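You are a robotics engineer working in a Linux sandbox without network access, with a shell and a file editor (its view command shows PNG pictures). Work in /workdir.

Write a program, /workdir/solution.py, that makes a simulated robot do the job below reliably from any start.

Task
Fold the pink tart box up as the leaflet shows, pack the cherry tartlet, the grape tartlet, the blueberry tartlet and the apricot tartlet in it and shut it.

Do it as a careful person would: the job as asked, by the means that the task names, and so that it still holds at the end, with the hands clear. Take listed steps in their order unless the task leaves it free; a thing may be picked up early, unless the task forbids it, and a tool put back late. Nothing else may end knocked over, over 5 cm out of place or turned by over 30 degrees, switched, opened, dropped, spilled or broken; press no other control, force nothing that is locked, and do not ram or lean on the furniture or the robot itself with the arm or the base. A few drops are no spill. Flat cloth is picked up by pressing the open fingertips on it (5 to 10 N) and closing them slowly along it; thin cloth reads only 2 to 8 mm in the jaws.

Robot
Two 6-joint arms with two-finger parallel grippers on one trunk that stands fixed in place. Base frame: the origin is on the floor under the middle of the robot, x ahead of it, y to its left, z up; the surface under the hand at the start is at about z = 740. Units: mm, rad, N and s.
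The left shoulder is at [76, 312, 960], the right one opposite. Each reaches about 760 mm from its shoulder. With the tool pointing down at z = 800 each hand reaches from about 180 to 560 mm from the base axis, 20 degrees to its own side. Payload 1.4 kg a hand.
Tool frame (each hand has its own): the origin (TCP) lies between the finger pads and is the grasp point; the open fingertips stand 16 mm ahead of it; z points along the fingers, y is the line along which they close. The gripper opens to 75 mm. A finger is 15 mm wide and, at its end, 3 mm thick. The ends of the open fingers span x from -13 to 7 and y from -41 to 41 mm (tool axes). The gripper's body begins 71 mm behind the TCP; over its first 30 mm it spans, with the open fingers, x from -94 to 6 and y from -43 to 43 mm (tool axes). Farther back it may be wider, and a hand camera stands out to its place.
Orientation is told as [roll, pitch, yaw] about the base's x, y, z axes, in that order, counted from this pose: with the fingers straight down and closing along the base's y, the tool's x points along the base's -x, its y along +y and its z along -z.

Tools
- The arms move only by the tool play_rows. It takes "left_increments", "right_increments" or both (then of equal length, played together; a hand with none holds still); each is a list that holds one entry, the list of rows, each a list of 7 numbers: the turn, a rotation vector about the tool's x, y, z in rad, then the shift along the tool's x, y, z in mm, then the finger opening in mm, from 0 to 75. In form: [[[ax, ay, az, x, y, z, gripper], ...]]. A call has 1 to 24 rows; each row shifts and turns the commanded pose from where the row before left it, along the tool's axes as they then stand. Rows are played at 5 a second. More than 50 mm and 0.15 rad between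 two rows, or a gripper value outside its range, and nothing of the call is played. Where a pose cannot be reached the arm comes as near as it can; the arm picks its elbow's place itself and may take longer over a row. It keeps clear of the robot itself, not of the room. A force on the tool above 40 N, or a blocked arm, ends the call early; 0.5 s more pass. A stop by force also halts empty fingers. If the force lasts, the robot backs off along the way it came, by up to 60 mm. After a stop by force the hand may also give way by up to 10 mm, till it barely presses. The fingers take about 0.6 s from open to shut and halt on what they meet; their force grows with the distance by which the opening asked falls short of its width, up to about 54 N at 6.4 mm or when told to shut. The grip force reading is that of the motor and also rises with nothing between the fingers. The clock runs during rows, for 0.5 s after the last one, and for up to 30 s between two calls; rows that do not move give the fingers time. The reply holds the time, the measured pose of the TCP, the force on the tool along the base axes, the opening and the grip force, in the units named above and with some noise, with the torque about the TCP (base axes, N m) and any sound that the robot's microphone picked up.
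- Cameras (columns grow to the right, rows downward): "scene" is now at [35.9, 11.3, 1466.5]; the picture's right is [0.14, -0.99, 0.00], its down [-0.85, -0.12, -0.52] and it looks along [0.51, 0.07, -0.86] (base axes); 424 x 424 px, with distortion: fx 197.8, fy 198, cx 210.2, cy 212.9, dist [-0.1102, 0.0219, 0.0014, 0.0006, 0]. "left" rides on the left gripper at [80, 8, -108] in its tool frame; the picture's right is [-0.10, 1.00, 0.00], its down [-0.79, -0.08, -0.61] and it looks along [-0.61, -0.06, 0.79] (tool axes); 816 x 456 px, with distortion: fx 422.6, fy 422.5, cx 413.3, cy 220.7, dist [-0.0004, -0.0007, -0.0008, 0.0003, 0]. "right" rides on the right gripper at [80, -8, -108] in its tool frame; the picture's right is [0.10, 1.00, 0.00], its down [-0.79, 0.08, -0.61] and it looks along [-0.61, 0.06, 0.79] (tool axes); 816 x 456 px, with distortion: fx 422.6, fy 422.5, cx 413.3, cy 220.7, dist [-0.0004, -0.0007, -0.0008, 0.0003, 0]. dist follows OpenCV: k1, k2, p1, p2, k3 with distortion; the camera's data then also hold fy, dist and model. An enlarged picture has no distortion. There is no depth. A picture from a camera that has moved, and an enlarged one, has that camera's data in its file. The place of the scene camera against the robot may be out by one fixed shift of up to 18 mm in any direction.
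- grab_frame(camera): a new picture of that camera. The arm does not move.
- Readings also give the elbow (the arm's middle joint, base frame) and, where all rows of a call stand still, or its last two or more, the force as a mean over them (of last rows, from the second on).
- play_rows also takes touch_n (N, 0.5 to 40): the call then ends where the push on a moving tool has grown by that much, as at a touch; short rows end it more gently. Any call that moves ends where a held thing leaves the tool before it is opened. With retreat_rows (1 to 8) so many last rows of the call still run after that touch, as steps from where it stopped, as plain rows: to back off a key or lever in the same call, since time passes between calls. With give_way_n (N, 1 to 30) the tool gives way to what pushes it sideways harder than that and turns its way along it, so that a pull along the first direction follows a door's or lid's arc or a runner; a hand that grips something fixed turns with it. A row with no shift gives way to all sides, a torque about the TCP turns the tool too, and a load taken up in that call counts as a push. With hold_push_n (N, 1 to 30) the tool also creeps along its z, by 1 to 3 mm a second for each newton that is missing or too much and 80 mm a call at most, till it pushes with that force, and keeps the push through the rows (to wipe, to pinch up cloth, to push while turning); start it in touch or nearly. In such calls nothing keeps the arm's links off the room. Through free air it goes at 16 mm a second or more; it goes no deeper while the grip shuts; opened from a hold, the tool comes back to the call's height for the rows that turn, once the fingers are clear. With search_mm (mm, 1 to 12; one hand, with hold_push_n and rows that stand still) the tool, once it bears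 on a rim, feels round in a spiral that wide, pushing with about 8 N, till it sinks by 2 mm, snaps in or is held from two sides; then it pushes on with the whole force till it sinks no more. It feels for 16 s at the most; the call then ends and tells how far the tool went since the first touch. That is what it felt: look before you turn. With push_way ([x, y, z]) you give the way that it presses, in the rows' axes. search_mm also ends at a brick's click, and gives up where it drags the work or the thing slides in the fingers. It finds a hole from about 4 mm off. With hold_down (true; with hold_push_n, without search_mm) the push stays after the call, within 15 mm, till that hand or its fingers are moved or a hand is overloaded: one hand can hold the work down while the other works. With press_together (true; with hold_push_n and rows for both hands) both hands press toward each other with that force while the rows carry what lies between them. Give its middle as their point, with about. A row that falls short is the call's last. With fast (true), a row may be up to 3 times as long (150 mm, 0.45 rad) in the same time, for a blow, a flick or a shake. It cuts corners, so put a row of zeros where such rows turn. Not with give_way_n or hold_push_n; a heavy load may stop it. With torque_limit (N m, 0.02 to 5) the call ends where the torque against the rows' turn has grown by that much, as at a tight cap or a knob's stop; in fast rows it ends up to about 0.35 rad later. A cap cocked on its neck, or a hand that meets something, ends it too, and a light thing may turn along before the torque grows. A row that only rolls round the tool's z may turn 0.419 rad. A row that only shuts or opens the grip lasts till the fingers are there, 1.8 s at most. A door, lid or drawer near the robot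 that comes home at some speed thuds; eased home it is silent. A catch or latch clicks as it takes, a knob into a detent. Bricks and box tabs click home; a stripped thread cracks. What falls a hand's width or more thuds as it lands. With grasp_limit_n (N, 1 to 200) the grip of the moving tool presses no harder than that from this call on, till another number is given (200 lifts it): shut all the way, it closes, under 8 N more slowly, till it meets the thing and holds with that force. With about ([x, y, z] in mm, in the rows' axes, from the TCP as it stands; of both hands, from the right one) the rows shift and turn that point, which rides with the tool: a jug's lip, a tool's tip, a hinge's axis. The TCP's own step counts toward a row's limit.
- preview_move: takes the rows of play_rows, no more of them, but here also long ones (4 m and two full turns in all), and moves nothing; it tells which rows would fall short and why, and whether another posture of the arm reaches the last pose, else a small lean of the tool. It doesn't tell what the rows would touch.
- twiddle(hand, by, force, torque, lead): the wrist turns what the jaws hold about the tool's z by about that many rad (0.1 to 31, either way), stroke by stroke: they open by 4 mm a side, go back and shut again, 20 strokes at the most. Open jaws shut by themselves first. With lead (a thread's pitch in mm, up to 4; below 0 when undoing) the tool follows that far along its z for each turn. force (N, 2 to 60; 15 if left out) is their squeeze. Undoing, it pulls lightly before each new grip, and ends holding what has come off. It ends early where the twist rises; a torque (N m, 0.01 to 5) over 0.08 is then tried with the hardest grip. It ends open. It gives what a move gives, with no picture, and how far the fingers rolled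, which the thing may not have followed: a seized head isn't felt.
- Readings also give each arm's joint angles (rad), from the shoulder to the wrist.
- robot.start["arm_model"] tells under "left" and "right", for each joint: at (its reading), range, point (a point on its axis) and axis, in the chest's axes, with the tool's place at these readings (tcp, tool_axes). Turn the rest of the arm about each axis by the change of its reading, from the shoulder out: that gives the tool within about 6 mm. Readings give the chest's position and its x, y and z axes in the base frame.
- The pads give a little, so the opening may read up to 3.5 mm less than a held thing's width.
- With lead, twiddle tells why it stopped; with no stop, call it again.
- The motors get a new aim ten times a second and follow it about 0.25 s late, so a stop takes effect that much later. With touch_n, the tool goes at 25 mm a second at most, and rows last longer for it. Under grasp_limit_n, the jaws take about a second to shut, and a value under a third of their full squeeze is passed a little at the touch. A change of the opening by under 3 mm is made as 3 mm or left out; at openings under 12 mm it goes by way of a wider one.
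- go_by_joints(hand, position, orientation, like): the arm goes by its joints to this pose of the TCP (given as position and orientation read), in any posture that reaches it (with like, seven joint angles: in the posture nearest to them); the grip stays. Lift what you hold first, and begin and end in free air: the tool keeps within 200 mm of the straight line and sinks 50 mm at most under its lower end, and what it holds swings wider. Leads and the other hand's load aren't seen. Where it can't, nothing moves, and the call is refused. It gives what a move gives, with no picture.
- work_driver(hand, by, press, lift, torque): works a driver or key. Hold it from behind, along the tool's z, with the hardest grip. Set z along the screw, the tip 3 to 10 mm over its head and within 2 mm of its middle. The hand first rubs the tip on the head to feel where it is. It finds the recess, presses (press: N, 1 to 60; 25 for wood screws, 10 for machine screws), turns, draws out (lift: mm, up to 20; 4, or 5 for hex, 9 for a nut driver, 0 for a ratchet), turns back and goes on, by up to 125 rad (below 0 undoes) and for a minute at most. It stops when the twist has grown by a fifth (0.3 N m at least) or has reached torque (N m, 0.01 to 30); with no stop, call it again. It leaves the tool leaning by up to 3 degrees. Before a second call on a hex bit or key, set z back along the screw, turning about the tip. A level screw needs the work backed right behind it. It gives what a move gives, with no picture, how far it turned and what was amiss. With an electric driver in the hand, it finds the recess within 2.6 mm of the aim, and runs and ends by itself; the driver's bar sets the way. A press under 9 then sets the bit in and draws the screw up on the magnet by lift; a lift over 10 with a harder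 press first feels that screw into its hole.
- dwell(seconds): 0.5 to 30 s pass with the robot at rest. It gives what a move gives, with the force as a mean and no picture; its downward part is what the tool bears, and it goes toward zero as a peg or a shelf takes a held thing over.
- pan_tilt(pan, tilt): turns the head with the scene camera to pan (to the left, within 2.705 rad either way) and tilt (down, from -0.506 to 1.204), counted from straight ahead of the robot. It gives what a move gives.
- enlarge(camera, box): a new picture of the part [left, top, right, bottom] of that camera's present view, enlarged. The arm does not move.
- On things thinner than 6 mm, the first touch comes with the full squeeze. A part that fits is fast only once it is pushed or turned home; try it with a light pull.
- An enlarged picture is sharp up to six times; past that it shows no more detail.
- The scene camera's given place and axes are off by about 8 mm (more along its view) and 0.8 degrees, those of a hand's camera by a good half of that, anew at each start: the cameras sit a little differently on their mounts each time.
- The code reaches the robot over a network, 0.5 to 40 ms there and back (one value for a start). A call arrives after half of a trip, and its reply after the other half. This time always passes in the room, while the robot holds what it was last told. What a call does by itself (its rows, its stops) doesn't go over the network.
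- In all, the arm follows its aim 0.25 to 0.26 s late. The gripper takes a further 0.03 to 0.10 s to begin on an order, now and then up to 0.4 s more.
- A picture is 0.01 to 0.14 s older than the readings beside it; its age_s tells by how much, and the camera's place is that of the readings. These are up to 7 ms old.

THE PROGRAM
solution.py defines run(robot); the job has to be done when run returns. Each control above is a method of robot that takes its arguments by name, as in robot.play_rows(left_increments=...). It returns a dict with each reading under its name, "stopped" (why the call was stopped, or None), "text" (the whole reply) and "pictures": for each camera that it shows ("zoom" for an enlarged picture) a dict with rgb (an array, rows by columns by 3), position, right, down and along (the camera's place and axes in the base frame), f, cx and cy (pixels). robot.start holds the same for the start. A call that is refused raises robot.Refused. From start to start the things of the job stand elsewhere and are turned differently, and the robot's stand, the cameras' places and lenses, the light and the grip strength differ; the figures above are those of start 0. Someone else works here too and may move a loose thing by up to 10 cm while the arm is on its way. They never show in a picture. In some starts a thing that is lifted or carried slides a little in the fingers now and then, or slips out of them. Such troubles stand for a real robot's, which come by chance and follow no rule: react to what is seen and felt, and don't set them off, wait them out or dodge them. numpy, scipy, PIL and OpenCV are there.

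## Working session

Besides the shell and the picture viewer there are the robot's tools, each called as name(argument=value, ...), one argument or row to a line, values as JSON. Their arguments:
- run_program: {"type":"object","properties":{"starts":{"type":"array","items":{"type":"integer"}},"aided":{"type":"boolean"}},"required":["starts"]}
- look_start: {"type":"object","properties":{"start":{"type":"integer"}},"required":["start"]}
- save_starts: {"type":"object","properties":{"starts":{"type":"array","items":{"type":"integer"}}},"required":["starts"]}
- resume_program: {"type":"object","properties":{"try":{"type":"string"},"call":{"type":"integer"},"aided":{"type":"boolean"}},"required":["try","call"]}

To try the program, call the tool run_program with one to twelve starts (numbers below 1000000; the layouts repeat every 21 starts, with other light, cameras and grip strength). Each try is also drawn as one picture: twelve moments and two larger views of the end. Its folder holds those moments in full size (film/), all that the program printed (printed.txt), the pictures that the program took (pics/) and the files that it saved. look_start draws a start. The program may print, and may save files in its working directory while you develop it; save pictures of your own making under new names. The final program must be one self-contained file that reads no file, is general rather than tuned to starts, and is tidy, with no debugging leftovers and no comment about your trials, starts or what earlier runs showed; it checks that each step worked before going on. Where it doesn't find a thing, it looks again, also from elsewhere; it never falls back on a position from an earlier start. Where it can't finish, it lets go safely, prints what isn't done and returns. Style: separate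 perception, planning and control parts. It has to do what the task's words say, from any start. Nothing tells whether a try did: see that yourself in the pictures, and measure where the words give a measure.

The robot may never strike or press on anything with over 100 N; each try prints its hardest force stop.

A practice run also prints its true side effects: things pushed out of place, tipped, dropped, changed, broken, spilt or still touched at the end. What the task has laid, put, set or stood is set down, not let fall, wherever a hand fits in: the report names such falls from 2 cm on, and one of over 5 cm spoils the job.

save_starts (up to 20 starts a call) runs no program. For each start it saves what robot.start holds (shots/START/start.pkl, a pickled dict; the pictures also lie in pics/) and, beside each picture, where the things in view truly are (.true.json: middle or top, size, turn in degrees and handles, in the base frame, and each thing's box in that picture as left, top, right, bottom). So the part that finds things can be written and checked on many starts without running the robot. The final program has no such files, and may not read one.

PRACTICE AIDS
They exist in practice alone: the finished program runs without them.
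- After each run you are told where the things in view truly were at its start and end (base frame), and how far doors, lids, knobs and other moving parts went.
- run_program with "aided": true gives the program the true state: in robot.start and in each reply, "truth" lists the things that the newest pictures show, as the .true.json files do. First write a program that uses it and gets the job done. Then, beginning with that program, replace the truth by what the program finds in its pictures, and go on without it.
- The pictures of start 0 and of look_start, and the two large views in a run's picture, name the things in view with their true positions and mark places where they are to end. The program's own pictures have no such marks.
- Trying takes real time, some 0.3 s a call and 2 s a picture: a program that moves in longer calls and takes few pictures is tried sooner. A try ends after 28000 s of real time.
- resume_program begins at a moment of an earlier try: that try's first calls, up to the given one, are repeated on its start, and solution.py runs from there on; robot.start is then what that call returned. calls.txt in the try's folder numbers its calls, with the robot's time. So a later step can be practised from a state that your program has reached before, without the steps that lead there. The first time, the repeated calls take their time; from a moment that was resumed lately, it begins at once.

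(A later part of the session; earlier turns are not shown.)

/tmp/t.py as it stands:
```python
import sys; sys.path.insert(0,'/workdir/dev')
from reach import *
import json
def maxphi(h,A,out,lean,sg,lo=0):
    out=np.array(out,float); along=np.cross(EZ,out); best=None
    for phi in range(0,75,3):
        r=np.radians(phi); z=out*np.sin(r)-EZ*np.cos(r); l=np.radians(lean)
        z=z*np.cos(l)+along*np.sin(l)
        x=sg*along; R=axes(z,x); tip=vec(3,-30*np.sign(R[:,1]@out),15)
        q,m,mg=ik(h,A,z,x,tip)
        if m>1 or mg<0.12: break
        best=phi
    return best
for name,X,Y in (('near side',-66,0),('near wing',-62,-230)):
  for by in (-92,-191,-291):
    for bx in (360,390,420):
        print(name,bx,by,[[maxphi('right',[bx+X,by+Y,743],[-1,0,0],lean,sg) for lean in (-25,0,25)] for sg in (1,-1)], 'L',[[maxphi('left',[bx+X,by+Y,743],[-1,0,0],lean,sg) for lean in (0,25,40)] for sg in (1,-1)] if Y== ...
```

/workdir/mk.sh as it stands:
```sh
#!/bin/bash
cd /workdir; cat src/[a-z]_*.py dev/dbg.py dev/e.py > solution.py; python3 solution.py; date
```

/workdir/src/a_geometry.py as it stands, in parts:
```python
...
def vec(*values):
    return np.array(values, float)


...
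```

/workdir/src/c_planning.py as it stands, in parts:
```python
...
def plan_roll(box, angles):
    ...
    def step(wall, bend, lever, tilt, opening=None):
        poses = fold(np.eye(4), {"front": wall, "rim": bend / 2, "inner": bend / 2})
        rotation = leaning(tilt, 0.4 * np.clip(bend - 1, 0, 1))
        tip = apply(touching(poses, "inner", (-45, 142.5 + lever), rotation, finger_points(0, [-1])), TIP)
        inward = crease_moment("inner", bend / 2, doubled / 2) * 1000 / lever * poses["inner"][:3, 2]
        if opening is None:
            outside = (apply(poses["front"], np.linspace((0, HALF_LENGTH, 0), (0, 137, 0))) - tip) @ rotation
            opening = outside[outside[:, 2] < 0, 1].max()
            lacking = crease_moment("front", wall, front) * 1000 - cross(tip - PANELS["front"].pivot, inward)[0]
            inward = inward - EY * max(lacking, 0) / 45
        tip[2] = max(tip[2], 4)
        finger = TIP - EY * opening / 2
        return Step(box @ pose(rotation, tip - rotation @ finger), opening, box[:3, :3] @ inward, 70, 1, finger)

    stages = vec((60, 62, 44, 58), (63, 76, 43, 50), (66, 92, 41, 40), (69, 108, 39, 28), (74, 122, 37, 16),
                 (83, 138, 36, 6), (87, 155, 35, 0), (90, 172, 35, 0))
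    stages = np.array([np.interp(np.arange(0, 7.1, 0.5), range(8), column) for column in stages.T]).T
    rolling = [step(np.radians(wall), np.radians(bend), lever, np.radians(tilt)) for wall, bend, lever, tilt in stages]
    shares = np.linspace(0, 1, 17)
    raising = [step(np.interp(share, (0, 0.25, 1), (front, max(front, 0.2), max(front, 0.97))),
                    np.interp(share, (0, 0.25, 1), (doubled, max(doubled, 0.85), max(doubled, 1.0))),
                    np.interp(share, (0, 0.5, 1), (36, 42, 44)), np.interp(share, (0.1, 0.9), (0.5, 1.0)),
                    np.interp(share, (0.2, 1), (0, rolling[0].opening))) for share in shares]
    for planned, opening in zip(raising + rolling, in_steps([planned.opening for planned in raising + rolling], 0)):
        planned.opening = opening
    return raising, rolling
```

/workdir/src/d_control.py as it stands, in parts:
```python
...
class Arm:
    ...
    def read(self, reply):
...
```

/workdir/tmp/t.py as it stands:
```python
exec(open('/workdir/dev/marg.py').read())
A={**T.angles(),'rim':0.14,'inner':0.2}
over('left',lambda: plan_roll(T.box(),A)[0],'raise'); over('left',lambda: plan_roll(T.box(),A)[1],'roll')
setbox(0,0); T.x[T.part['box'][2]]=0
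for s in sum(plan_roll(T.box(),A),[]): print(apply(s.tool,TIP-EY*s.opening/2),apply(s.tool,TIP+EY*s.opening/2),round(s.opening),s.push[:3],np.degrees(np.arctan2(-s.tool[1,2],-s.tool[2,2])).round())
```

resume_program(
  try="034_start12",
  call=187,
  aided=true,
)

```text
start 12: the program crashed; ended at 332 s after 2 calls; force stops 0; side effects: tart box is still touched; picture: runs/038_start12/film.png
truly, at the start (base frame, mm): pink tart box middle [510.0, -142.0, 742.0], turned 180.0 degrees; cherry tartlet middle [628.0, 162.0, 762.0], turned 96.0 degrees; pink tart box inside top [510.0, -143.0, 743.0], turned 180.0 degrees; grape tartlet middle [619.0, 248.0, 762.0], turned 119.0 degrees; blueberry tartlet middle [528.0, 151.0, 762.0], turned 142.0 degrees; apricot tartlet middle [519.0, 237.0, 762.0], turned 165.0 degrees; pink tart box right side middle [404.0, -141.0, 742.0], turned to -0.0 degrees (shut 90.0, open 0.0); pink tart box right front ear middle [404.0, -29.0, 741.0], turned to 0.0 degrees (shut 90.0, open 0.0); pink tart box right back ear middle [404.0, -252.0, 742.0], turned to -0.0 degrees (shut 90.0, open 0.0); pink tart box front wall middle [510.0, -30.0, 741.0], turned to 0.0 degrees (shut 90.0, open 0.0); pink tart box wall top middle [510.0, -2.0, 741.0], turned to -0.0 degrees (shut 90.0, open 0.0); pink tart box inner wall middle [510.0, 25.0, 741.0], turned to -0.0 degrees (shut 90.0, open 0.0); pink tart box back wall middle [510.0, -253.0, 742.0], turned to -0.0 degrees (shut 90.0, open 0.0); pink tart box right lid wing middle [414.0, -362.0, 741.0], turned to 0.0 degrees (shut 90.0, open 0.0); pink tart box left side middle [616.0, -142.0, 742.0], turned to -0.0 degrees (shut 90.0, open 0.0); pink tart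 box left front ear middle [616.0, -29.0, 741.0], turned to 0.0 degrees (shut 90.0, open 0.0)
truly, at the end (base frame, mm): pink tart box middle [402.0, -215.0, 741.0], turned 178.0 degrees; cherry tartlet middle [628.0, 162.0, 762.0], turned 96.0 degrees; pink tart box inside top [402.0, -216.0, 743.0], turned 178.0 degrees; grape tartlet middle [619.0, 248.0, 762.0], turned 119.0 degrees; blueberry tartlet middle [528.0, 151.0, 762.0], turned 142.0 degrees; apricot tartlet middle [519.0, 237.0, 762.0], turned 165.0 degrees; pink tart box back wall middle [399.0, -326.0, 741.0], turned to 0.0 degrees (shut 90.0, open 0.0); pink tart box right side middle [315.0, -212.0, 766.0], turned to 76.9 degrees (shut 90.0, open 0.0); pink tart box right back ear middle [312.0, -323.0, 765.0], turned to -0.9 degrees (shut 90.0, open 0.0); pink tart box left side middle [489.0, -217.0, 766.0], turned to 78.4 degrees (shut 90.0, open 0.0); pink tart box left back ear middle [486.0, -328.0, 765.0], turned to -1.2 degrees (shut 90.0, open 0.0); pink tart box right front ear middle [344.0, -118.0, 771.0], turned to 66.0 degrees (shut 90.0, open 0.0); pink tart box front wall middle [405.0, -103.0, 742.0], turned to -0.0 degrees (shut 90.0, open 0.0); pink tart box left front ear middle [470.0, -114.0, 770.0], turned to 50.2 degrees (shut 90.0, open 0.0); pink tart box wall top middle [406.0, -75.0, 742.0], turned to 8.2 degrees (shut 90.0, open 0.0); pink tart box lid middle [396.0, -432.0, 741.0], turned to -0.0 degrees (shut 90.0, open 0.0)
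truly, parts that move: pink tart box right side turns from 90 (shut) to 0 (open) degrees: -0 at the start, -0 to 76.9 on the way, 76.9 at the end; pink tart box right front ear turns from 90 (shut) to 0 (open) degrees: 0 at the start, 0 to 66 on the way, 66 at the end; pink tart box right back ear turns from 90 (shut) to 0 (open) degrees: -0 at the start, -0.9 to -0 on the way, -0.9 at the end; pink tart box front wall turns from 90 (shut) to 0 (open) degrees: 0 at the start, 0 to 0 on the way, -0 at the end; pink tart box wall top turns from 90 (shut) to 0 (open) degrees: -0 at the start, -0 to 8.2 on the way, 8.2 at the end; pink tart box inner wall turns from 90 (shut) to 0 (open) degrees: -0 at the start, -0 to 12.2 on the way, 12.2 at the end; pink tart box back wall turns from 90 (shut) to 0 (open) degrees: -0 at the start, -0 to -0 on the way, 0 at the end; pink tart box right lid wing turns from 90 (shut) to 0 (open) degrees: 0 at the start, 0 to 0 on the way, 0 at the end
Traceback (most recent call last):
  File "solution.py", line 1442, in run
    try: exp(J,resumed(J))
         ~~~^^^^^^^^^^^^^^
  File "solution.py", line 1473, in exp
    STAGES[k](J); J.stage=k+1; mark(J,STAGES[k].__name__)
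    ~~~~~~~~~^^^
  File "solution.py", line 1465, in roll
    J.hold('right',(-15,-35),leaning(-0.35)); J.roll_front()
                                              ~~~~~~~~~~~~^^
  File "solution.py", line 1320, in roll_front
    raising, rolling = plan_roll(self.tracker.box(), self.tracker.angles())
                       ~~~~~~~~~^^^^^^^^^^^^^^^^^^^^^^^^^^^^^^^^^^^^^^^^^^^
  File "solution.py", line 870, in plan_roll
    rolling = [step(np.radians(wall), np.radians(bend), lever, np.radians(tilt)) for wall, bend, lever, tilt in stages]
               ~~~~^^^^^^^^^^^^^^^^^^^^^^^^^^^^^^^^^^^^^^^^^^^^^^^^^^^^^^^^^^^^^
  File "solution.py", line 860, in step
    opening = outside[outside[:, 2] < 0, 1].max()
ValueError: zero-size array to reduction operation maximum which has no identity
```

```bash
cd /workdir && cut -c1-150 runs/038_start12/out.txt | sed 's/roll_front //' | tail -n +6
```

```text
(no output)
```

```bash
cd /workdir && python3 - <<'E'
p='src/c_planning.py'; s=open(p).read()
s=s.replace('''vec((60, 62, 44, 58), (63, 76, 43, 50), (66, 92, 41, 40), (69, 108, 39, 28), (74, 122, 37, 16),
                 (83, 138, 36, 6),''','''vec((60, 62, 44, 68), (63, 76, 43, 58), (66, 92, 41, 45), (69, 108, 39, 31), (74, 122, 37, 18),
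                 (83, 138, 36, 6),''').replace("np.interp(share, (0.1, 0.9), (0.5, 1.0))","np.interp(share, (0.1, 1), (0.5, 1.17))")
open(p,'w').write(s)
E
./mk.sh; python3 tmp/t.py | sed -n '1,2p;17,40p'
```

```text
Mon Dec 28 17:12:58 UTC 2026Traceback (most recent call last):
  File "/workdir/tmp/t.py", line 3, in <module>
    over('left',lambda: plan_roll(T.box(),A)[0],'raise'); over('left',lambda: plan_roll(T.box(),A)[1],'roll')
    ~~~~^^^^^^^^^^^^^^^^^^^^^^^^^^^^^^^^^^^^^^^^^^^^^^^^
  File "<string>", line 23, in over
  File "/workdir/tmp/t.py", line 3, in <lambda>
    over('left',lambda: plan_roll(T.box(),A)[0],'raise'); over('left',lambda: plan_roll(T.box(),A)[1],'roll')
                        ~~~~~~~~~^^^^^^^^^^^
  File "/workdir/solution.py", line 870, in plan_roll
    rolling = [step(np.radians(wall), np.radians(bend), lever, np.radians(tilt)) for wall, bend, lever, tilt in stages]
               ~~~~^^^^^^^^^^^^^^^^^^^^^^^^^^^^^^^^^^^^^^^^^^^^^^^^^^^^^^^^^^^^^
  File "/workdir/solution.py", line 860, in step
    opening = outside[outside[:, 2] < 0, 1].max()
    return umr_maximum(a, axis, None, out, keepdims, initial, where)
ValueError: zero-size array to reduction operation maximum which has no identity
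```

```bash
cd /workdir && sed -i 's/np.linspace((0, HALF_LENGTH, 0), (0, 137, 0))/np.linspace((-45, HALF_LENGTH, 0), (-45, 137, 0))/' src/c_planning.py; ./mk.sh; python3 tmp/t.py | sed -n '1,2p;17,40p'
```

```text
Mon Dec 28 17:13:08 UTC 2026
raise 0.64j4x251 0.73j3x218 0.56j4x282 0.71j4x243 0.55j4x258
roll 0.68j4x202 0.65j3x180 0.59j4x223 0.73j3x204 0.59j4x198
[-45.   112.21  87.53] [-45.   133.89  47.25] 46 [ 0.   -1.77 -0.45] 62.0
[-45.   105.74  89.01] [-45.   127.36  43.95] 50 [ 0.   -1.76 -0.59] 64.0
[-45.    99.19  90.01] [-45.   120.34  40.09] 54 [ 0.   -1.73 -0.73] 67.0
[-45.    88.93  89.1 ] [-45.   109.24  38.84] 54 [ 0.   -1.83 -1.12] 68.0
[-45.    82.4   85.45] [-45.   107.02  37.15] 54 [ 0.   -1.84 -1.57] 63.0
[-45.    76.32  81.55] [-45.   105.05  35.57] 54 [ 0.   -1.81 -1.96] 58.0
[-45.    70.46  76.74] [-45.   104.2   34.31] 54 [ 0.   -1.85 -2.41] 52.0
[-45.    66.64  70.22] [-45.   102.52  34.34] 51 [ 0.   -1.86 -2.84] 45.0
[-45.    63.8   63.77] [-45.   101.34  34.44] 48 [ 0.   -1.84 -3.24] 38.0
[-45.    61.92  57.44] [-45.   100.09  34.5 ] 45 [ 0.   -1.8  -3.57] 31.0
[-45.    58.96  52.04] [-45.    99.49  33.57] 45 [ 0.   -1.71 -3.81] 24.0
[-45.    58.76  45.88] [-45.    97.19  33.4 ] 40 [ 0.   -1.59 -3.94] 18.0
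[-45.    57.42  38.48] [-45.    93.91  30.72] 37 [ 0.   -1.37 -3.82] 12.0
[-45.    57.6   31.63] [-45.    91.61  28.05] 34 [ 0.   -1.17 -3.48] 6.0
[-45.    60.38  26.55] [-45.    90.99  24.95] 31 [ 0.   -1.03 -3.04] 3.0
[-45.   64.   22.4] [-45.    90.64  22.4 ] 27 [ 0.   -0.91 -2.42] -0.0
[-45.    68.24  18.98] [-45.    89.32  18.98] 21 [ 0.   -0.82 -1.66] -0.0
[-45.    72.97  16.56] [-45.    88.    16.56] 15 [ 0.   -0.77 -0.78] -0.0
```

resume_program(
  try="034_start12",
  call=187,
  aided=true,
)

```text
start 12: the program ran to its end; ended at 467 s after 145 calls; force stops 0; side effects: tart box is still touched; tart box inner is still touched; picture: runs/039_start12/film.png
truly, at the start (base frame, mm): pink tart box middle [510.0, -142.0, 742.0], turned 180.0 degrees; cherry tartlet middle [628.0, 162.0, 762.0], turned 96.0 degrees; pink tart box inside top [510.0, -143.0, 743.0], turned 180.0 degrees; grape tartlet middle [619.0, 248.0, 762.0], turned 119.0 degrees; blueberry tartlet middle [528.0, 151.0, 762.0], turned 142.0 degrees; apricot tartlet middle [519.0, 237.0, 762.0], turned 165.0 degrees; pink tart box right side middle [404.0, -141.0, 742.0], turned to -0.0 degrees (shut 90.0, open 0.0); pink tart box right front ear middle [404.0, -29.0, 741.0], turned to 0.0 degrees (shut 90.0, open 0.0); pink tart box right back ear middle [404.0, -252.0, 742.0], turned to -0.0 degrees (shut 90.0, open 0.0); pink tart box front wall middle [510.0, -30.0, 741.0], turned to 0.0 degrees (shut 90.0, open 0.0); pink tart box wall top middle [510.0, -2.0, 741.0], turned to -0.0 degrees (shut 90.0, open 0.0); pink tart box inner wall middle [510.0, 25.0, 741.0], turned to -0.0 degrees (shut 90.0, open 0.0); pink tart box back wall middle [510.0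, -253.0, 742.0], turned to -0.0 degrees (shut 90.0, open 0.0); pink tart box right lid wing middle [414.0, -362.0, 741.0], turned to 0.0 degrees (shut 90.0, open 0.0); pink tart box left side middle [616.0, -142.0, 742.0], turned to -0.0 degrees (shut 90.0, open 0.0); pink tart box left front ear middle [616.0, -29.0, 741.0], turned to 0.0 degrees (shut 90.0, open 0.0)
truly, at the end (base frame, mm): pink tart box middle [415.0, -198.0, 741.0], turned 170.0 degrees; cherry tartlet middle [628.0, 162.0, 762.0], turned 96.0 degrees; pink tart box inside top [414.0, -200.0, 743.0], turned 170.0 degrees; blueberry tartlet middle [528.0, 151.0, 762.0], turned 142.0 degrees; pink tart box right front ear middle [362.0, -96.0, 776.0], turned to 71.9 degrees (shut 90.0, open 0.0); pink tart box inner wall middle [434.0, -81.0, 814.0], turned to 9.9 degrees (shut 90.0, open 0.0); pink tart box back wall middle [396.0, -308.0, 741.0], turned to 0.0 degrees (shut 90.0, open 0.0); pink tart box wall top middle [434.0, -86.0, 787.0], turned to 11.5 degrees (shut 90.0, open 0.0); pink tart box right side middle [323.0, -183.0, 763.0], turned to 61.6 degrees (shut 90.0, open 0.0); pink tart box front wall middle [431.0, -100.0, 763.0], turned to 58.4 degrees (shut 90.0, open 0.0); pink tart box right back ear middle [305.0, -292.0, 763.0], turned to 0.2 degrees (shut 90.0, open 0.0); pink tart box left side middle [505.0, -214.0, 764.0], turned to 66.9 degrees (shut 90.0, open 0.0); pink tart box left back ear middle [486.0, -323.0, 764.0], turned to 0.1 degrees (shut 90.0, open 0.0); pink tart box left front ear middle [494.0, -119.0, 775.0], turned to 74.5 degrees (shut 90.0, open 0.0); pink tart box lid middle [379.0, -413.0, 742.0], turned to -0.0 degrees (shut 90.0, open 0.0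); pink tart box right lid wing middle [283.0, -400.0, 742.0], turned to 0.0 degrees (shut 90.0, open 0.0)
truly, parts that move: pink tart box right side turns from 90 (shut) to 0 (open) degrees: -0 at the start, -0 to 76.9 on the way, 61.6 at the end; pink tart box right front ear turns from 90 (shut) to 0 (open) degrees: 0 at the start, 0 to 97.3 on the way, 71.9 at the end; pink tart box right back ear turns from 90 (shut) to 0 (open) degrees: -0 at the start, -0.9 to 0.3 on the way, 0.2 at the end; pink tart box front wall turns from 90 (shut) to 0 (open) degrees: 0 at the start, 0 to 93.1 on the way, 58.4 at the end; pink tart box wall top turns from 90 (shut) to 0 (open) degrees: -0 at the start, -0 to 22.6 on the way, 11.5 at the end; pink tart box inner wall turns from 90 (shut) to 0 (open) degrees: -0 at the start, -0 to 26.9 on the way, 9.9 at the end; pink tart box back wall turns from 90 (shut) to 0 (open) degrees: -0 at the start, -0 to 4.7 on the way, 0 at the end; pink tart box right lid wing turns from 90 (shut) to 0 (open) degrees: 0 at the start, 0 to 0 on the way, 0 at the end
```

```bash
cd /workdir && cut -c1-150 runs/039_start12/out.txt | sed 's/roll_front //' | tail -n +6
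```

```text
#192 l[-44 205 3] e[1 1 -1] F[-0 -1 2] g0/42 | 
#193 l[-42 157 55][-42 168 45] e[3 5 -9] F[4 -1 -3] g16/0 | front=18 rim=22 inner=26 
#194 l[-42 149 63][-42 166 45] e[3 7 -10] F[4 -0 -2] g24/0 | FS=73 FFE=52 front=24 
#195 l[-43 144 69][-43 160 51] e[2 2 -4] F[4 0 -3] g24/0 | FS=70 FFE=54 front=29 
#196 l[-43 143 71][-43 159 52] e[2 1 -2] F[4 -0 -4] g24/0 | 
#197 l[-45 133 81][-45 153 55] e[0 3 1] F[3 2 -0] g33/0 | NS=75 FS=69 NFE=68 FFE=61 front=37 
#198 l[-49 112 94][-48 133 59] e[-3 -7 9] F[0 2 2] g41/0 | NS=74 FFE=63 rim=19 inner=22 
#199 l[-51 114 90][-50 134 55] e[-5 -5 5] F[0 2 3] g41/0 | rim=18 inner=21 
#200 l[-49 116 87][-49 136 51] e[-4 -3 1] F[1 2 1] g41/0 | front=34 
#201 l[-49 117 87][-49 137 52] e[-4 -2 2] F[1 0 3] g41/1 | rim=16 inner=19 
#202 l[-50 116 86][-50 137 51] e[-5 -2 1] F[-1 2 1] g41/1 | 
#203 l[-49 119 84][-49 140 49] e[-4 -0 -1] F[-2 2 1] g41/0 | front=32 rim=15 inner=18 
#204 l[-47 119 83][-48 141 48] e[-2 1 -2] F[-2 1 1] g41/0 | front=30 
#205 l[-37 114 79][-38 138 35] e[7 9 -9] F[0 2 2] g50/1 | front=28 inner=17 
#206 l[-37 110 88][-37 132 42] e[8 4 -1] F[1 3 2] g50/1 | front=36 rim=14 
#207 l[-38 108 89][-37 130 44] e[8 3 0] F[0 5 2] g50/1 | front=38 
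#208 l[-40 107 90][-39 128 44] e[5 1 0] F[1 5 3] g50/1 | front=40 
#209 l[-41 105 89][-41 127 44] e[4 -0 0] F[-2 4 2] g50/0 | FFE=64 
#210 l[-48 92 90][-49 113 39] e[-3 3 0] F[1 3 2] g54/1 | (402,-215,1)y-1 NS=70 NFE=73 FFE=71 front=52 rim=11 inner=14 
#211 l[-51 88 83][-53 109 32] e[-7 -1 -6] F[2 4 3] g54/1 | FFE=70 front=51 
#212 l[-51 88 83][-52 109 32] e[-7 -1 -6] F[1 3 1] g54/1 | 
#213 l[-51 88 83][-52 109 32] e[-7 -0 -7] F[0 2 -1] g54/1 | 
#214 l[-51 88 83][-52 109 32] e[-7 -0 -7] F[0 2 -2] g54/0 | 
#215 l[-51 89 83][-52 110 32] e[-6 0 -6] F[-1 1 -2] g54/1 | 
#216 l[-51 88 83][-52 109 33] e[-6 -0 -6] F[-0 2 -3] g54/2 | 
#217 l[-50 88 83][-51 109 32] e[-6 -0 -6] F[-2 1 -5] g54/1 | NFE=72 
#218 l[-37 86 94][-36 111 45] e[8 4 8] F[1 -2 -7] g55/1 | (403,-215,1)y-2 FS=68 NFE=76 FFE=75 front=58 
#219 l[-38 86 92][-37 111 44] e[8 4 7] F[1 2 -4] g54/1 | 
#220 l[-38 83 94][-37 109 45] e[8 1 8] F[-1 2 -2] g55/2 | NFE=77 FFE=76 front=60 
#221 l[-38 81 96][-37 106 47] e[8 -1 10] F[-0 4 -0] g55/2 | NFE=79 FFE=78 front=64 
#222 l[-38 79 97][-37 103 48] e[8 -4 11] F[-1 4 2] g54/1 | NFE=81 FFE=80 front=68 
#223 l[-38 79 97][-37 102 48] e[7 -5 11] F[-3 5 4] g54/0 | 
#224 l[-39 79 97][-37 102 48] e[7 -4 11] F[-1 5 5] g54/0 | front=69 
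#225 l[-39 80 97][-38 103 47] e[7 -3 11] F[-2 5 5] g54/0 | front=67 
#226 l[-39 77 95][-39 102 47] e[6 -2 13] F[3 6 7] g54/0 | front=68 
#227 l[-40 69 96][-39 96 49] e[6 -8 14] F[4 4 8] g54/0 | NFE=84 FFE=84 front=76 
#228 l[-48 75 79][-48 105 33] e[-3 -1 -2] F[2 3 4] g54/0 | NFE=76 FFE=74 front=57 
#229 l[-71 78 56][-73 111 12] e[-27 4 -25] F[-1 0 3] g54/0 | NFE=67 FFE=63 front=38 
#230 l[-54 85 60][-56 117 15] e[-10 10 -21] F[-2 1 2] g54/0 | 
#231 l[-51 80 68][-52 111 22] e[-7 5 -14] F[-2 3 -0] g54/0 | front=40 
#232 l[-51 79 70][-53 109 24] e[-7 3 -12] F[-3 1 -1] g54/1 | FFE=65 front=44 
#233 l[-51 78 72][-52 108 26] e[-7 2 -10] F[-2 1 -4] g54/1 | NS=70 NFE=69 FFE=67 front=46 
#234 l[-45 72 76][-46 104 32] e[-0 1 -2] F[-2 2 -4] g54/1 | NFE=75 FFE=74 front=57 
#235 l[-43 68 70][-43 104 34] e[2 1 0] F[-2 1 -4] g51/1 | FFE=75 front=59 
#236 l[-42 66 64][-42 104 35] e[3 2 0] F[-1 2 -4] g48/1 | NFE=76 
#237 l[-43 63 61][-43 102 38] e[2 1 3] F[-4 5 -1] g45/1 | NFE=79 FFE=78 front=65 
#238 l[-43 63 61][-42 102 38] e[3 1 3] F[-2 5 0] g45/1 | 
#239 l[-43 63 61][-42 101 37] e[2 1 3] F[-4 6 1] g45/1 | 
#240 l[-43 57 50][-43 98 31] e[2 -2 -2] F[-3 7 1] g45/1 | 
#241 l[-42 57 45][-43 95 32] e[2 -2 -1] F[-3 7 -0] g40/1 | NFE=82 FFE=81 front=71 
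#242 l[-43 56 42][-43 92 34] e[2 -2 3] F[-3 8 1] g37/1 | NFE=84 FFE=84 front=77 
#243 l[-43 56 42][-43 92 34] e[2 -2 3] F[-3 8 1] g37/0 | 
#244 l[-44 57 39][-44 93 32] e[1 -1 1] F[-3 8 2] g37/1 | front=75 
#245 l[-45 54 35][-45 89 31] e[0 -3 3] F[-3 9 2] g35/1 | NFE=86 FFE=86 front=82 
#246 l[-45 55 34][-45 89 30] e[0 -2 2] F[-3 7 2] g35/1 | 
#247 l[-45 58 32][-45 89 31] e[0 -2 6] F[-4 10 3] g31/1 | NFE=87 FFE=87 front=85 
#248 l[-44 58 32][-44 88 31] e[1 -3 6] F[-2 5 4] g31/1 | 
#249 l[-44 58 31][-44 89 30] e[1 -2 5] F[0 2 6] g31/1 | 
#250 l[-44 58 31][-44 89 29] e[1 -2 5] F[2 -0 8] g31/1 | 
#251 l[-44 58 31][-44 89 29] e[1 -2 5] F[2 -2 11] g31/1 | 
#252 l[-44 58 31][-44 88 29] e[1 -3 4] F[2 -1 11] g31/1 | 
#253 l[-44 58 31][-44 88 29] e[1 -3 4] F[2 -2 12] g31/2 | 
#254 l[-44 58 31][-44 89 29] e[1 -2 4] F[-0 2 12] g31/1 | 
#255 l[-44 61 29][-44 88 29] e[1 -3 7] F[-4 9 11] g27/1 | NFE=88 FFE=89 front=87 rim=10 
#256 l[-44 61 29][-44 88 28] e[1 -3 6] F[-6 8 12] g27/1 | inner=16 
#257 l[-44 61 28][-44 88 28] e[1 -3 6] F[-2 2 14] g27/1 | 
#258 l[-44 61 28][-44 88 28] e[1 -3 6] F[-4 6 15] g27/2 | 
#259 l[-45 61 28][-45 88 28] e[0 -2 5] F[1 -0 18] g27/2 | front=86 inner=17 
#260 l[-45 62 27][-45 89 27] e[0 -2 5] F[-2 2 18] g27/2 | FFE=88 
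#261 l[-44 62 27][-44 89 27] e[1 -2 5] F[-4 4 19] g27/2 | 
#262 l[-44 62 27][-45 89 27] e[1 -2 4] F[-6 7 19] g27/2 | 
reached 16
#264 l[-40 104 76][-40 130 75] e[4 -4 -1] F[5 -6 -1] g27/0 | NS=66 NFE=70 FFE=70 front=52 rim=11 inner=15 
  look#265 l 0.23 12 err(3,1,0) 
== CP 265 t=403 roll | (403,-215,1)y-2 NS=66 FS=67 NFE=70 FFE=70 FBE=-1 front=51 rim=11 inner=15 
#266 travel l[-32 146 93] e[13 -5 -38] F[7 -12 -12] g2/55 | (409,-202,9)y-6t5 FBE=0 rim=4 inner=5 back=5 
  look#267 l 0.05 2 err(3,1,0) 
#268 l[-33 150 67] e[12 -15 -6] F[-2 -5 -4] g2/55 | (415,-196,1)y-10 NFE=67 FFE=66 front=44 rim=6 inner=9 back=0 
#269 l[-40 110 90][-40 122 79] e[5 -0 2] F[7 -2 0] g16/2 | NFE=77 FFE=78 front=64 rim=10 inner=8 
#270 l[-45 107 90][-45 123 72] e[0 -2 1] F[2 0 0] g24/0 | front=63 
#271 l[-46 106 85][-46 127 58] e[-1 1 -4] F[-1 0 2] g34/0 | NFE=73 FFE=74 front=57 
#272 l[-45 105 86][-46 126 59] e[-1 -0 -3] F[-0 0 1] g34/1 | front=58 
#273 l[-45 105 89][-45 127 53] e[0 2 -1] F[0 1 2] g42/0 | front=56 
#274 l[-45 103 93][-45 123 49] e[0 2 4] F[-0 0 3] g50/0 | front=57 
#275 l[-45 103 94][-45 123 49] e[0 2 4] F[-0 3 3] g50/0 | 
#276 l[-45 102 94][-45 123 49] e[-0 1 4] F[0 3 4] g50/0 | 
#277 l[-45 102 94][-45 123 49] e[-0 1 4] F[-0 5 5] g50/0 | 
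#278 l[-45 102 93][-45 123 48] e[0 1 3] F[-2 5 5] g50/0 | 
#279 l[-46 82 95][-44 102 46] e[-0 -7 6] F[0 4 6] g53/3 | (415,-197,1)y-10 NFE=85 FFE=85 front=80 rim=3 inner=1 
#280 l[-45 83 95][-44 102 46] e[0 -7 7] F[1 4 7] g53/4 | inner=-0 
#281 l[-45 84 95][-44 103 45] e[1 -5 6] F[-1 4 7] g53/4 | 
#282 l[-45 87 94][-44 106 44] e[1 -2 5] F[-1 2 8] g53/4 | NFE=83 FFE=83 front=76 rim=4 inner=2 
#283 l[-44 91 90][-44 110 41] e[1 2 2] F[0 4 8] g53/3 | NFE=80 FFE=80 front=70 rim=6 inner=4 
#284 l[-50 91 50][-54 120 4] e[-7 11 -35] F[4 -1 -2] g55/0 | NFE=66 FFE=66 front=46 inner=5 
#285 l[-47 89 62][-50 118 15] e[-4 9 -22] F[3 -1 -3] g55/0 | front=45 
#286 l[-49 87 71][-50 114 23] e[-5 6 -14] F[1 -1 -4] g55/1 | NFE=70 FFE=70 front=50 
#287 l[-51 84 76][-51 111 28] e[-6 3 -9] F[1 1 -5] g55/1 | NFE=75 FFE=75 front=59 
#288 l[-50 84 80][-51 109 31] e[-6 2 -6] F[-1 1 -4] g55/1 | NFE=78 FFE=78 front=65 
#289 l[-47 85 83][-48 109 37] e[-3 2 -2] F[-0 2 -5] g52/2 | NFE=80 FFE=80 front=69 rim=4 inner=2 
#290 l[-44 77 89][-44 104 43] e[1 -0 8] F[-0 2 -4] g53/1 | NFE=84 FFE=84 front=78 
#291 l[-43 76 89][-43 103 44] e[2 -1 8] F[-2 4 -2] g53/1 | 
#292 l[-43 75 89][-42 102 43] e[2 -3 7] F[-1 3 -1] g53/1 | front=79 
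#293 l[-43 74 88][-42 102 43] e[2 -3 7] F[-0 4 -1] g53/2 | NFE=85 
#294 l[-42 74 88][-42 102 42] e[3 -3 7] F[-0 3 0] g53/2 | 
#295 l[-42 74 88][-41 102 42] e[3 -3 6] F[1 2 0] g53/2 | 
#296 l[-42 74 87][-41 102 42] e[4 -3 6] F[2 2 2] g53/2 | 
#297 l[-41 75 86][-40 102 41] e[4 -2 5] F[3 0 2] g53/2 | front=78 
#298 l[-47 73 60][-48 107 19] e[-2 3 -16] F[2 -1 -4] g53/0 | NFE=72 FFE=72 front=54 rim=7 inner=4 
#299 l[-47 76 60][-48 110 21] e[-3 6 -15] F[0 0 -5] g53/1 | NFE=70 FFE=70 front=51 
#300 l[-48 75 64][-49 109 25] e[-3 5 -11] F[2 -1 -5] g53/1 | NFE=73 FFE=73 front=57 
#301 l[-47 76 68][-48 110 27] e[-3 5 -8] F[2 -0 -5] g53/1 | NFE=76 FFE=76 front=61 
#302 l[-48 73 73][-48 106 32] e[-3 2 -3] F[3 -1 -5] g53/1 | NFE=80 FFE=80 front=68 
#303 l[-47 73 74][-48 106 33] e[-3 2 -2] F[2 -0 -4] g53/1 | front=70 
#304 l[-47 72 74][-48 105 33] e[-3 2 -2] F[-1 2 -5] g53/1 | NFE=81 FFE=81 
#305 l[-48 68 73][-48 102 36] e[-3 0 2] F[-1 3 -5] g50/1 | NFE=84 FFE=84 front=77 
#306 l[-48 66 72][-48 101 36] e[-3 -1 2] F[-2 3 -4] g50/2 | front=78 
#307 l[-45 63 66][-46 99 37] e[-0 -1 3] F[-2 3 -3] g46/1 | NFE=86 FFE=86 front=82 
#308 l[-42 63 59][-42 100 36] e[3 1 2] F[-1 3 -3] g44/0 | NFE=85 FFE=85 front=80 
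#309 l[-41 62 55][-41 102 37] e[4 3 3] F[-4 7 2] g44/1 | NFE=83 FFE=83 front=76 
#310 l[-41 62 54][-41 102 36] e[4 3 2] F[-4 7 2] g44/1 | 
#311 l[-42 62 52][-42 102 34] e[3 3 0] F[-3 7 3] g44/1 | 
#312 l[-42 62 52][-42 102 34] e[3 3 0] F[-2 5 3] g44/0 | front=75 
#313 l[-42 62 52][-42 101 34] e[3 2 0] F[-1 4 2] g44/1 | 
#314 l[-43 55 50][-43 93 36] e[2 -4 3] F[-3 9 2] g41/1 | NFE=92 FFE=92 front=90 
#315 l[-43 54 49][-43 93 36] e[2 -4 3] F[-2 9 2] g41/1 | 
#316 l[-43 56 48][-43 94 35] e[2 -3 2] F[-2 9 3] g41/1 | NFE=89 FFE=89 front=88 
#317 l[-44 57 47][-44 96 34] e[1 -2 1] F[-2 8 1] g41/1 | NFE=88 FFE=88 front=87 
#318 l[-45 58 39][-45 95 31] e[0 1 0] F[-2 9 2] g37/0 | 
#319 l[-46 59 34][-46 93 30] e[-1 2 2] F[-2 10 2] g34/2 | NFE=89 FFE=89 front=88 
#320 l[-46 62 29][-46 93 28] e[-1 2 3] F[-2 11 3] g31/2 | NFE=91 FFE=91 front=89 
#321 l[-46 65 27][-46 92 27] e[-1 1 5] F[-4 11 4] g27/3 | (415,-198,1)y-9 NFE=95 FFE=95 front=92 inner=5 
#322 l[-46 65 27][-46 92 27] e[-1 1 5] F[-5 11 5] g27/3 | (414,-198,1)y-9 
#323 l[-46 64 27][-46 91 27] e[-1 1 4] F[-4 13 7] g27/3 | 
#324 l[-46 64 26][-46 91 27] e[-1 1 4] F[-4 11 9] g27/3 | 
#325 l[-46 64 26][-46 91 26] e[-1 0 4] F[-6 13 9] g27/3 | 
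#326 l[-45 69 26][-45 91 26] e[0 1 7] F[-1 0 15] g22/3 | NFE=97 FFE=97 
#327 l[-45 69 26][-45 91 26] e[0 1 7] F[-0 2 18] g22/3 | (414,-198,1)y-10 NFE=96 FFE=96 
#328 l[-45 69 25][-45 91 25] e[0 1 6] F[-1 3 20] g22/4 | (415,-198,1)y-10 
#329 l[-45 69 25][-45 91 25] e[0 1 6] F[-2 3 20] g22/4 | 
reached 17
#331 l[-49 105 70][-49 127 70] e[-4 -9 -5] F[4 -6 -1] g21/0 | NS=61 NFE=72 FFE=75 front=60 rim=12 inner=10 
  look#332 l 0.08 4 err(3,1,0) 
== CP 332 t=467 roll2 | (415,-198,1)y-10 NS=62 FS=67 NFE=72 FFE=75 front=59 rim=12 inner=10 
END 332 466.8 (415,-198,1)y-10 NS=62 FS=67 NFE=72 FFE=75 front=59 rim=12 inner=10 
```

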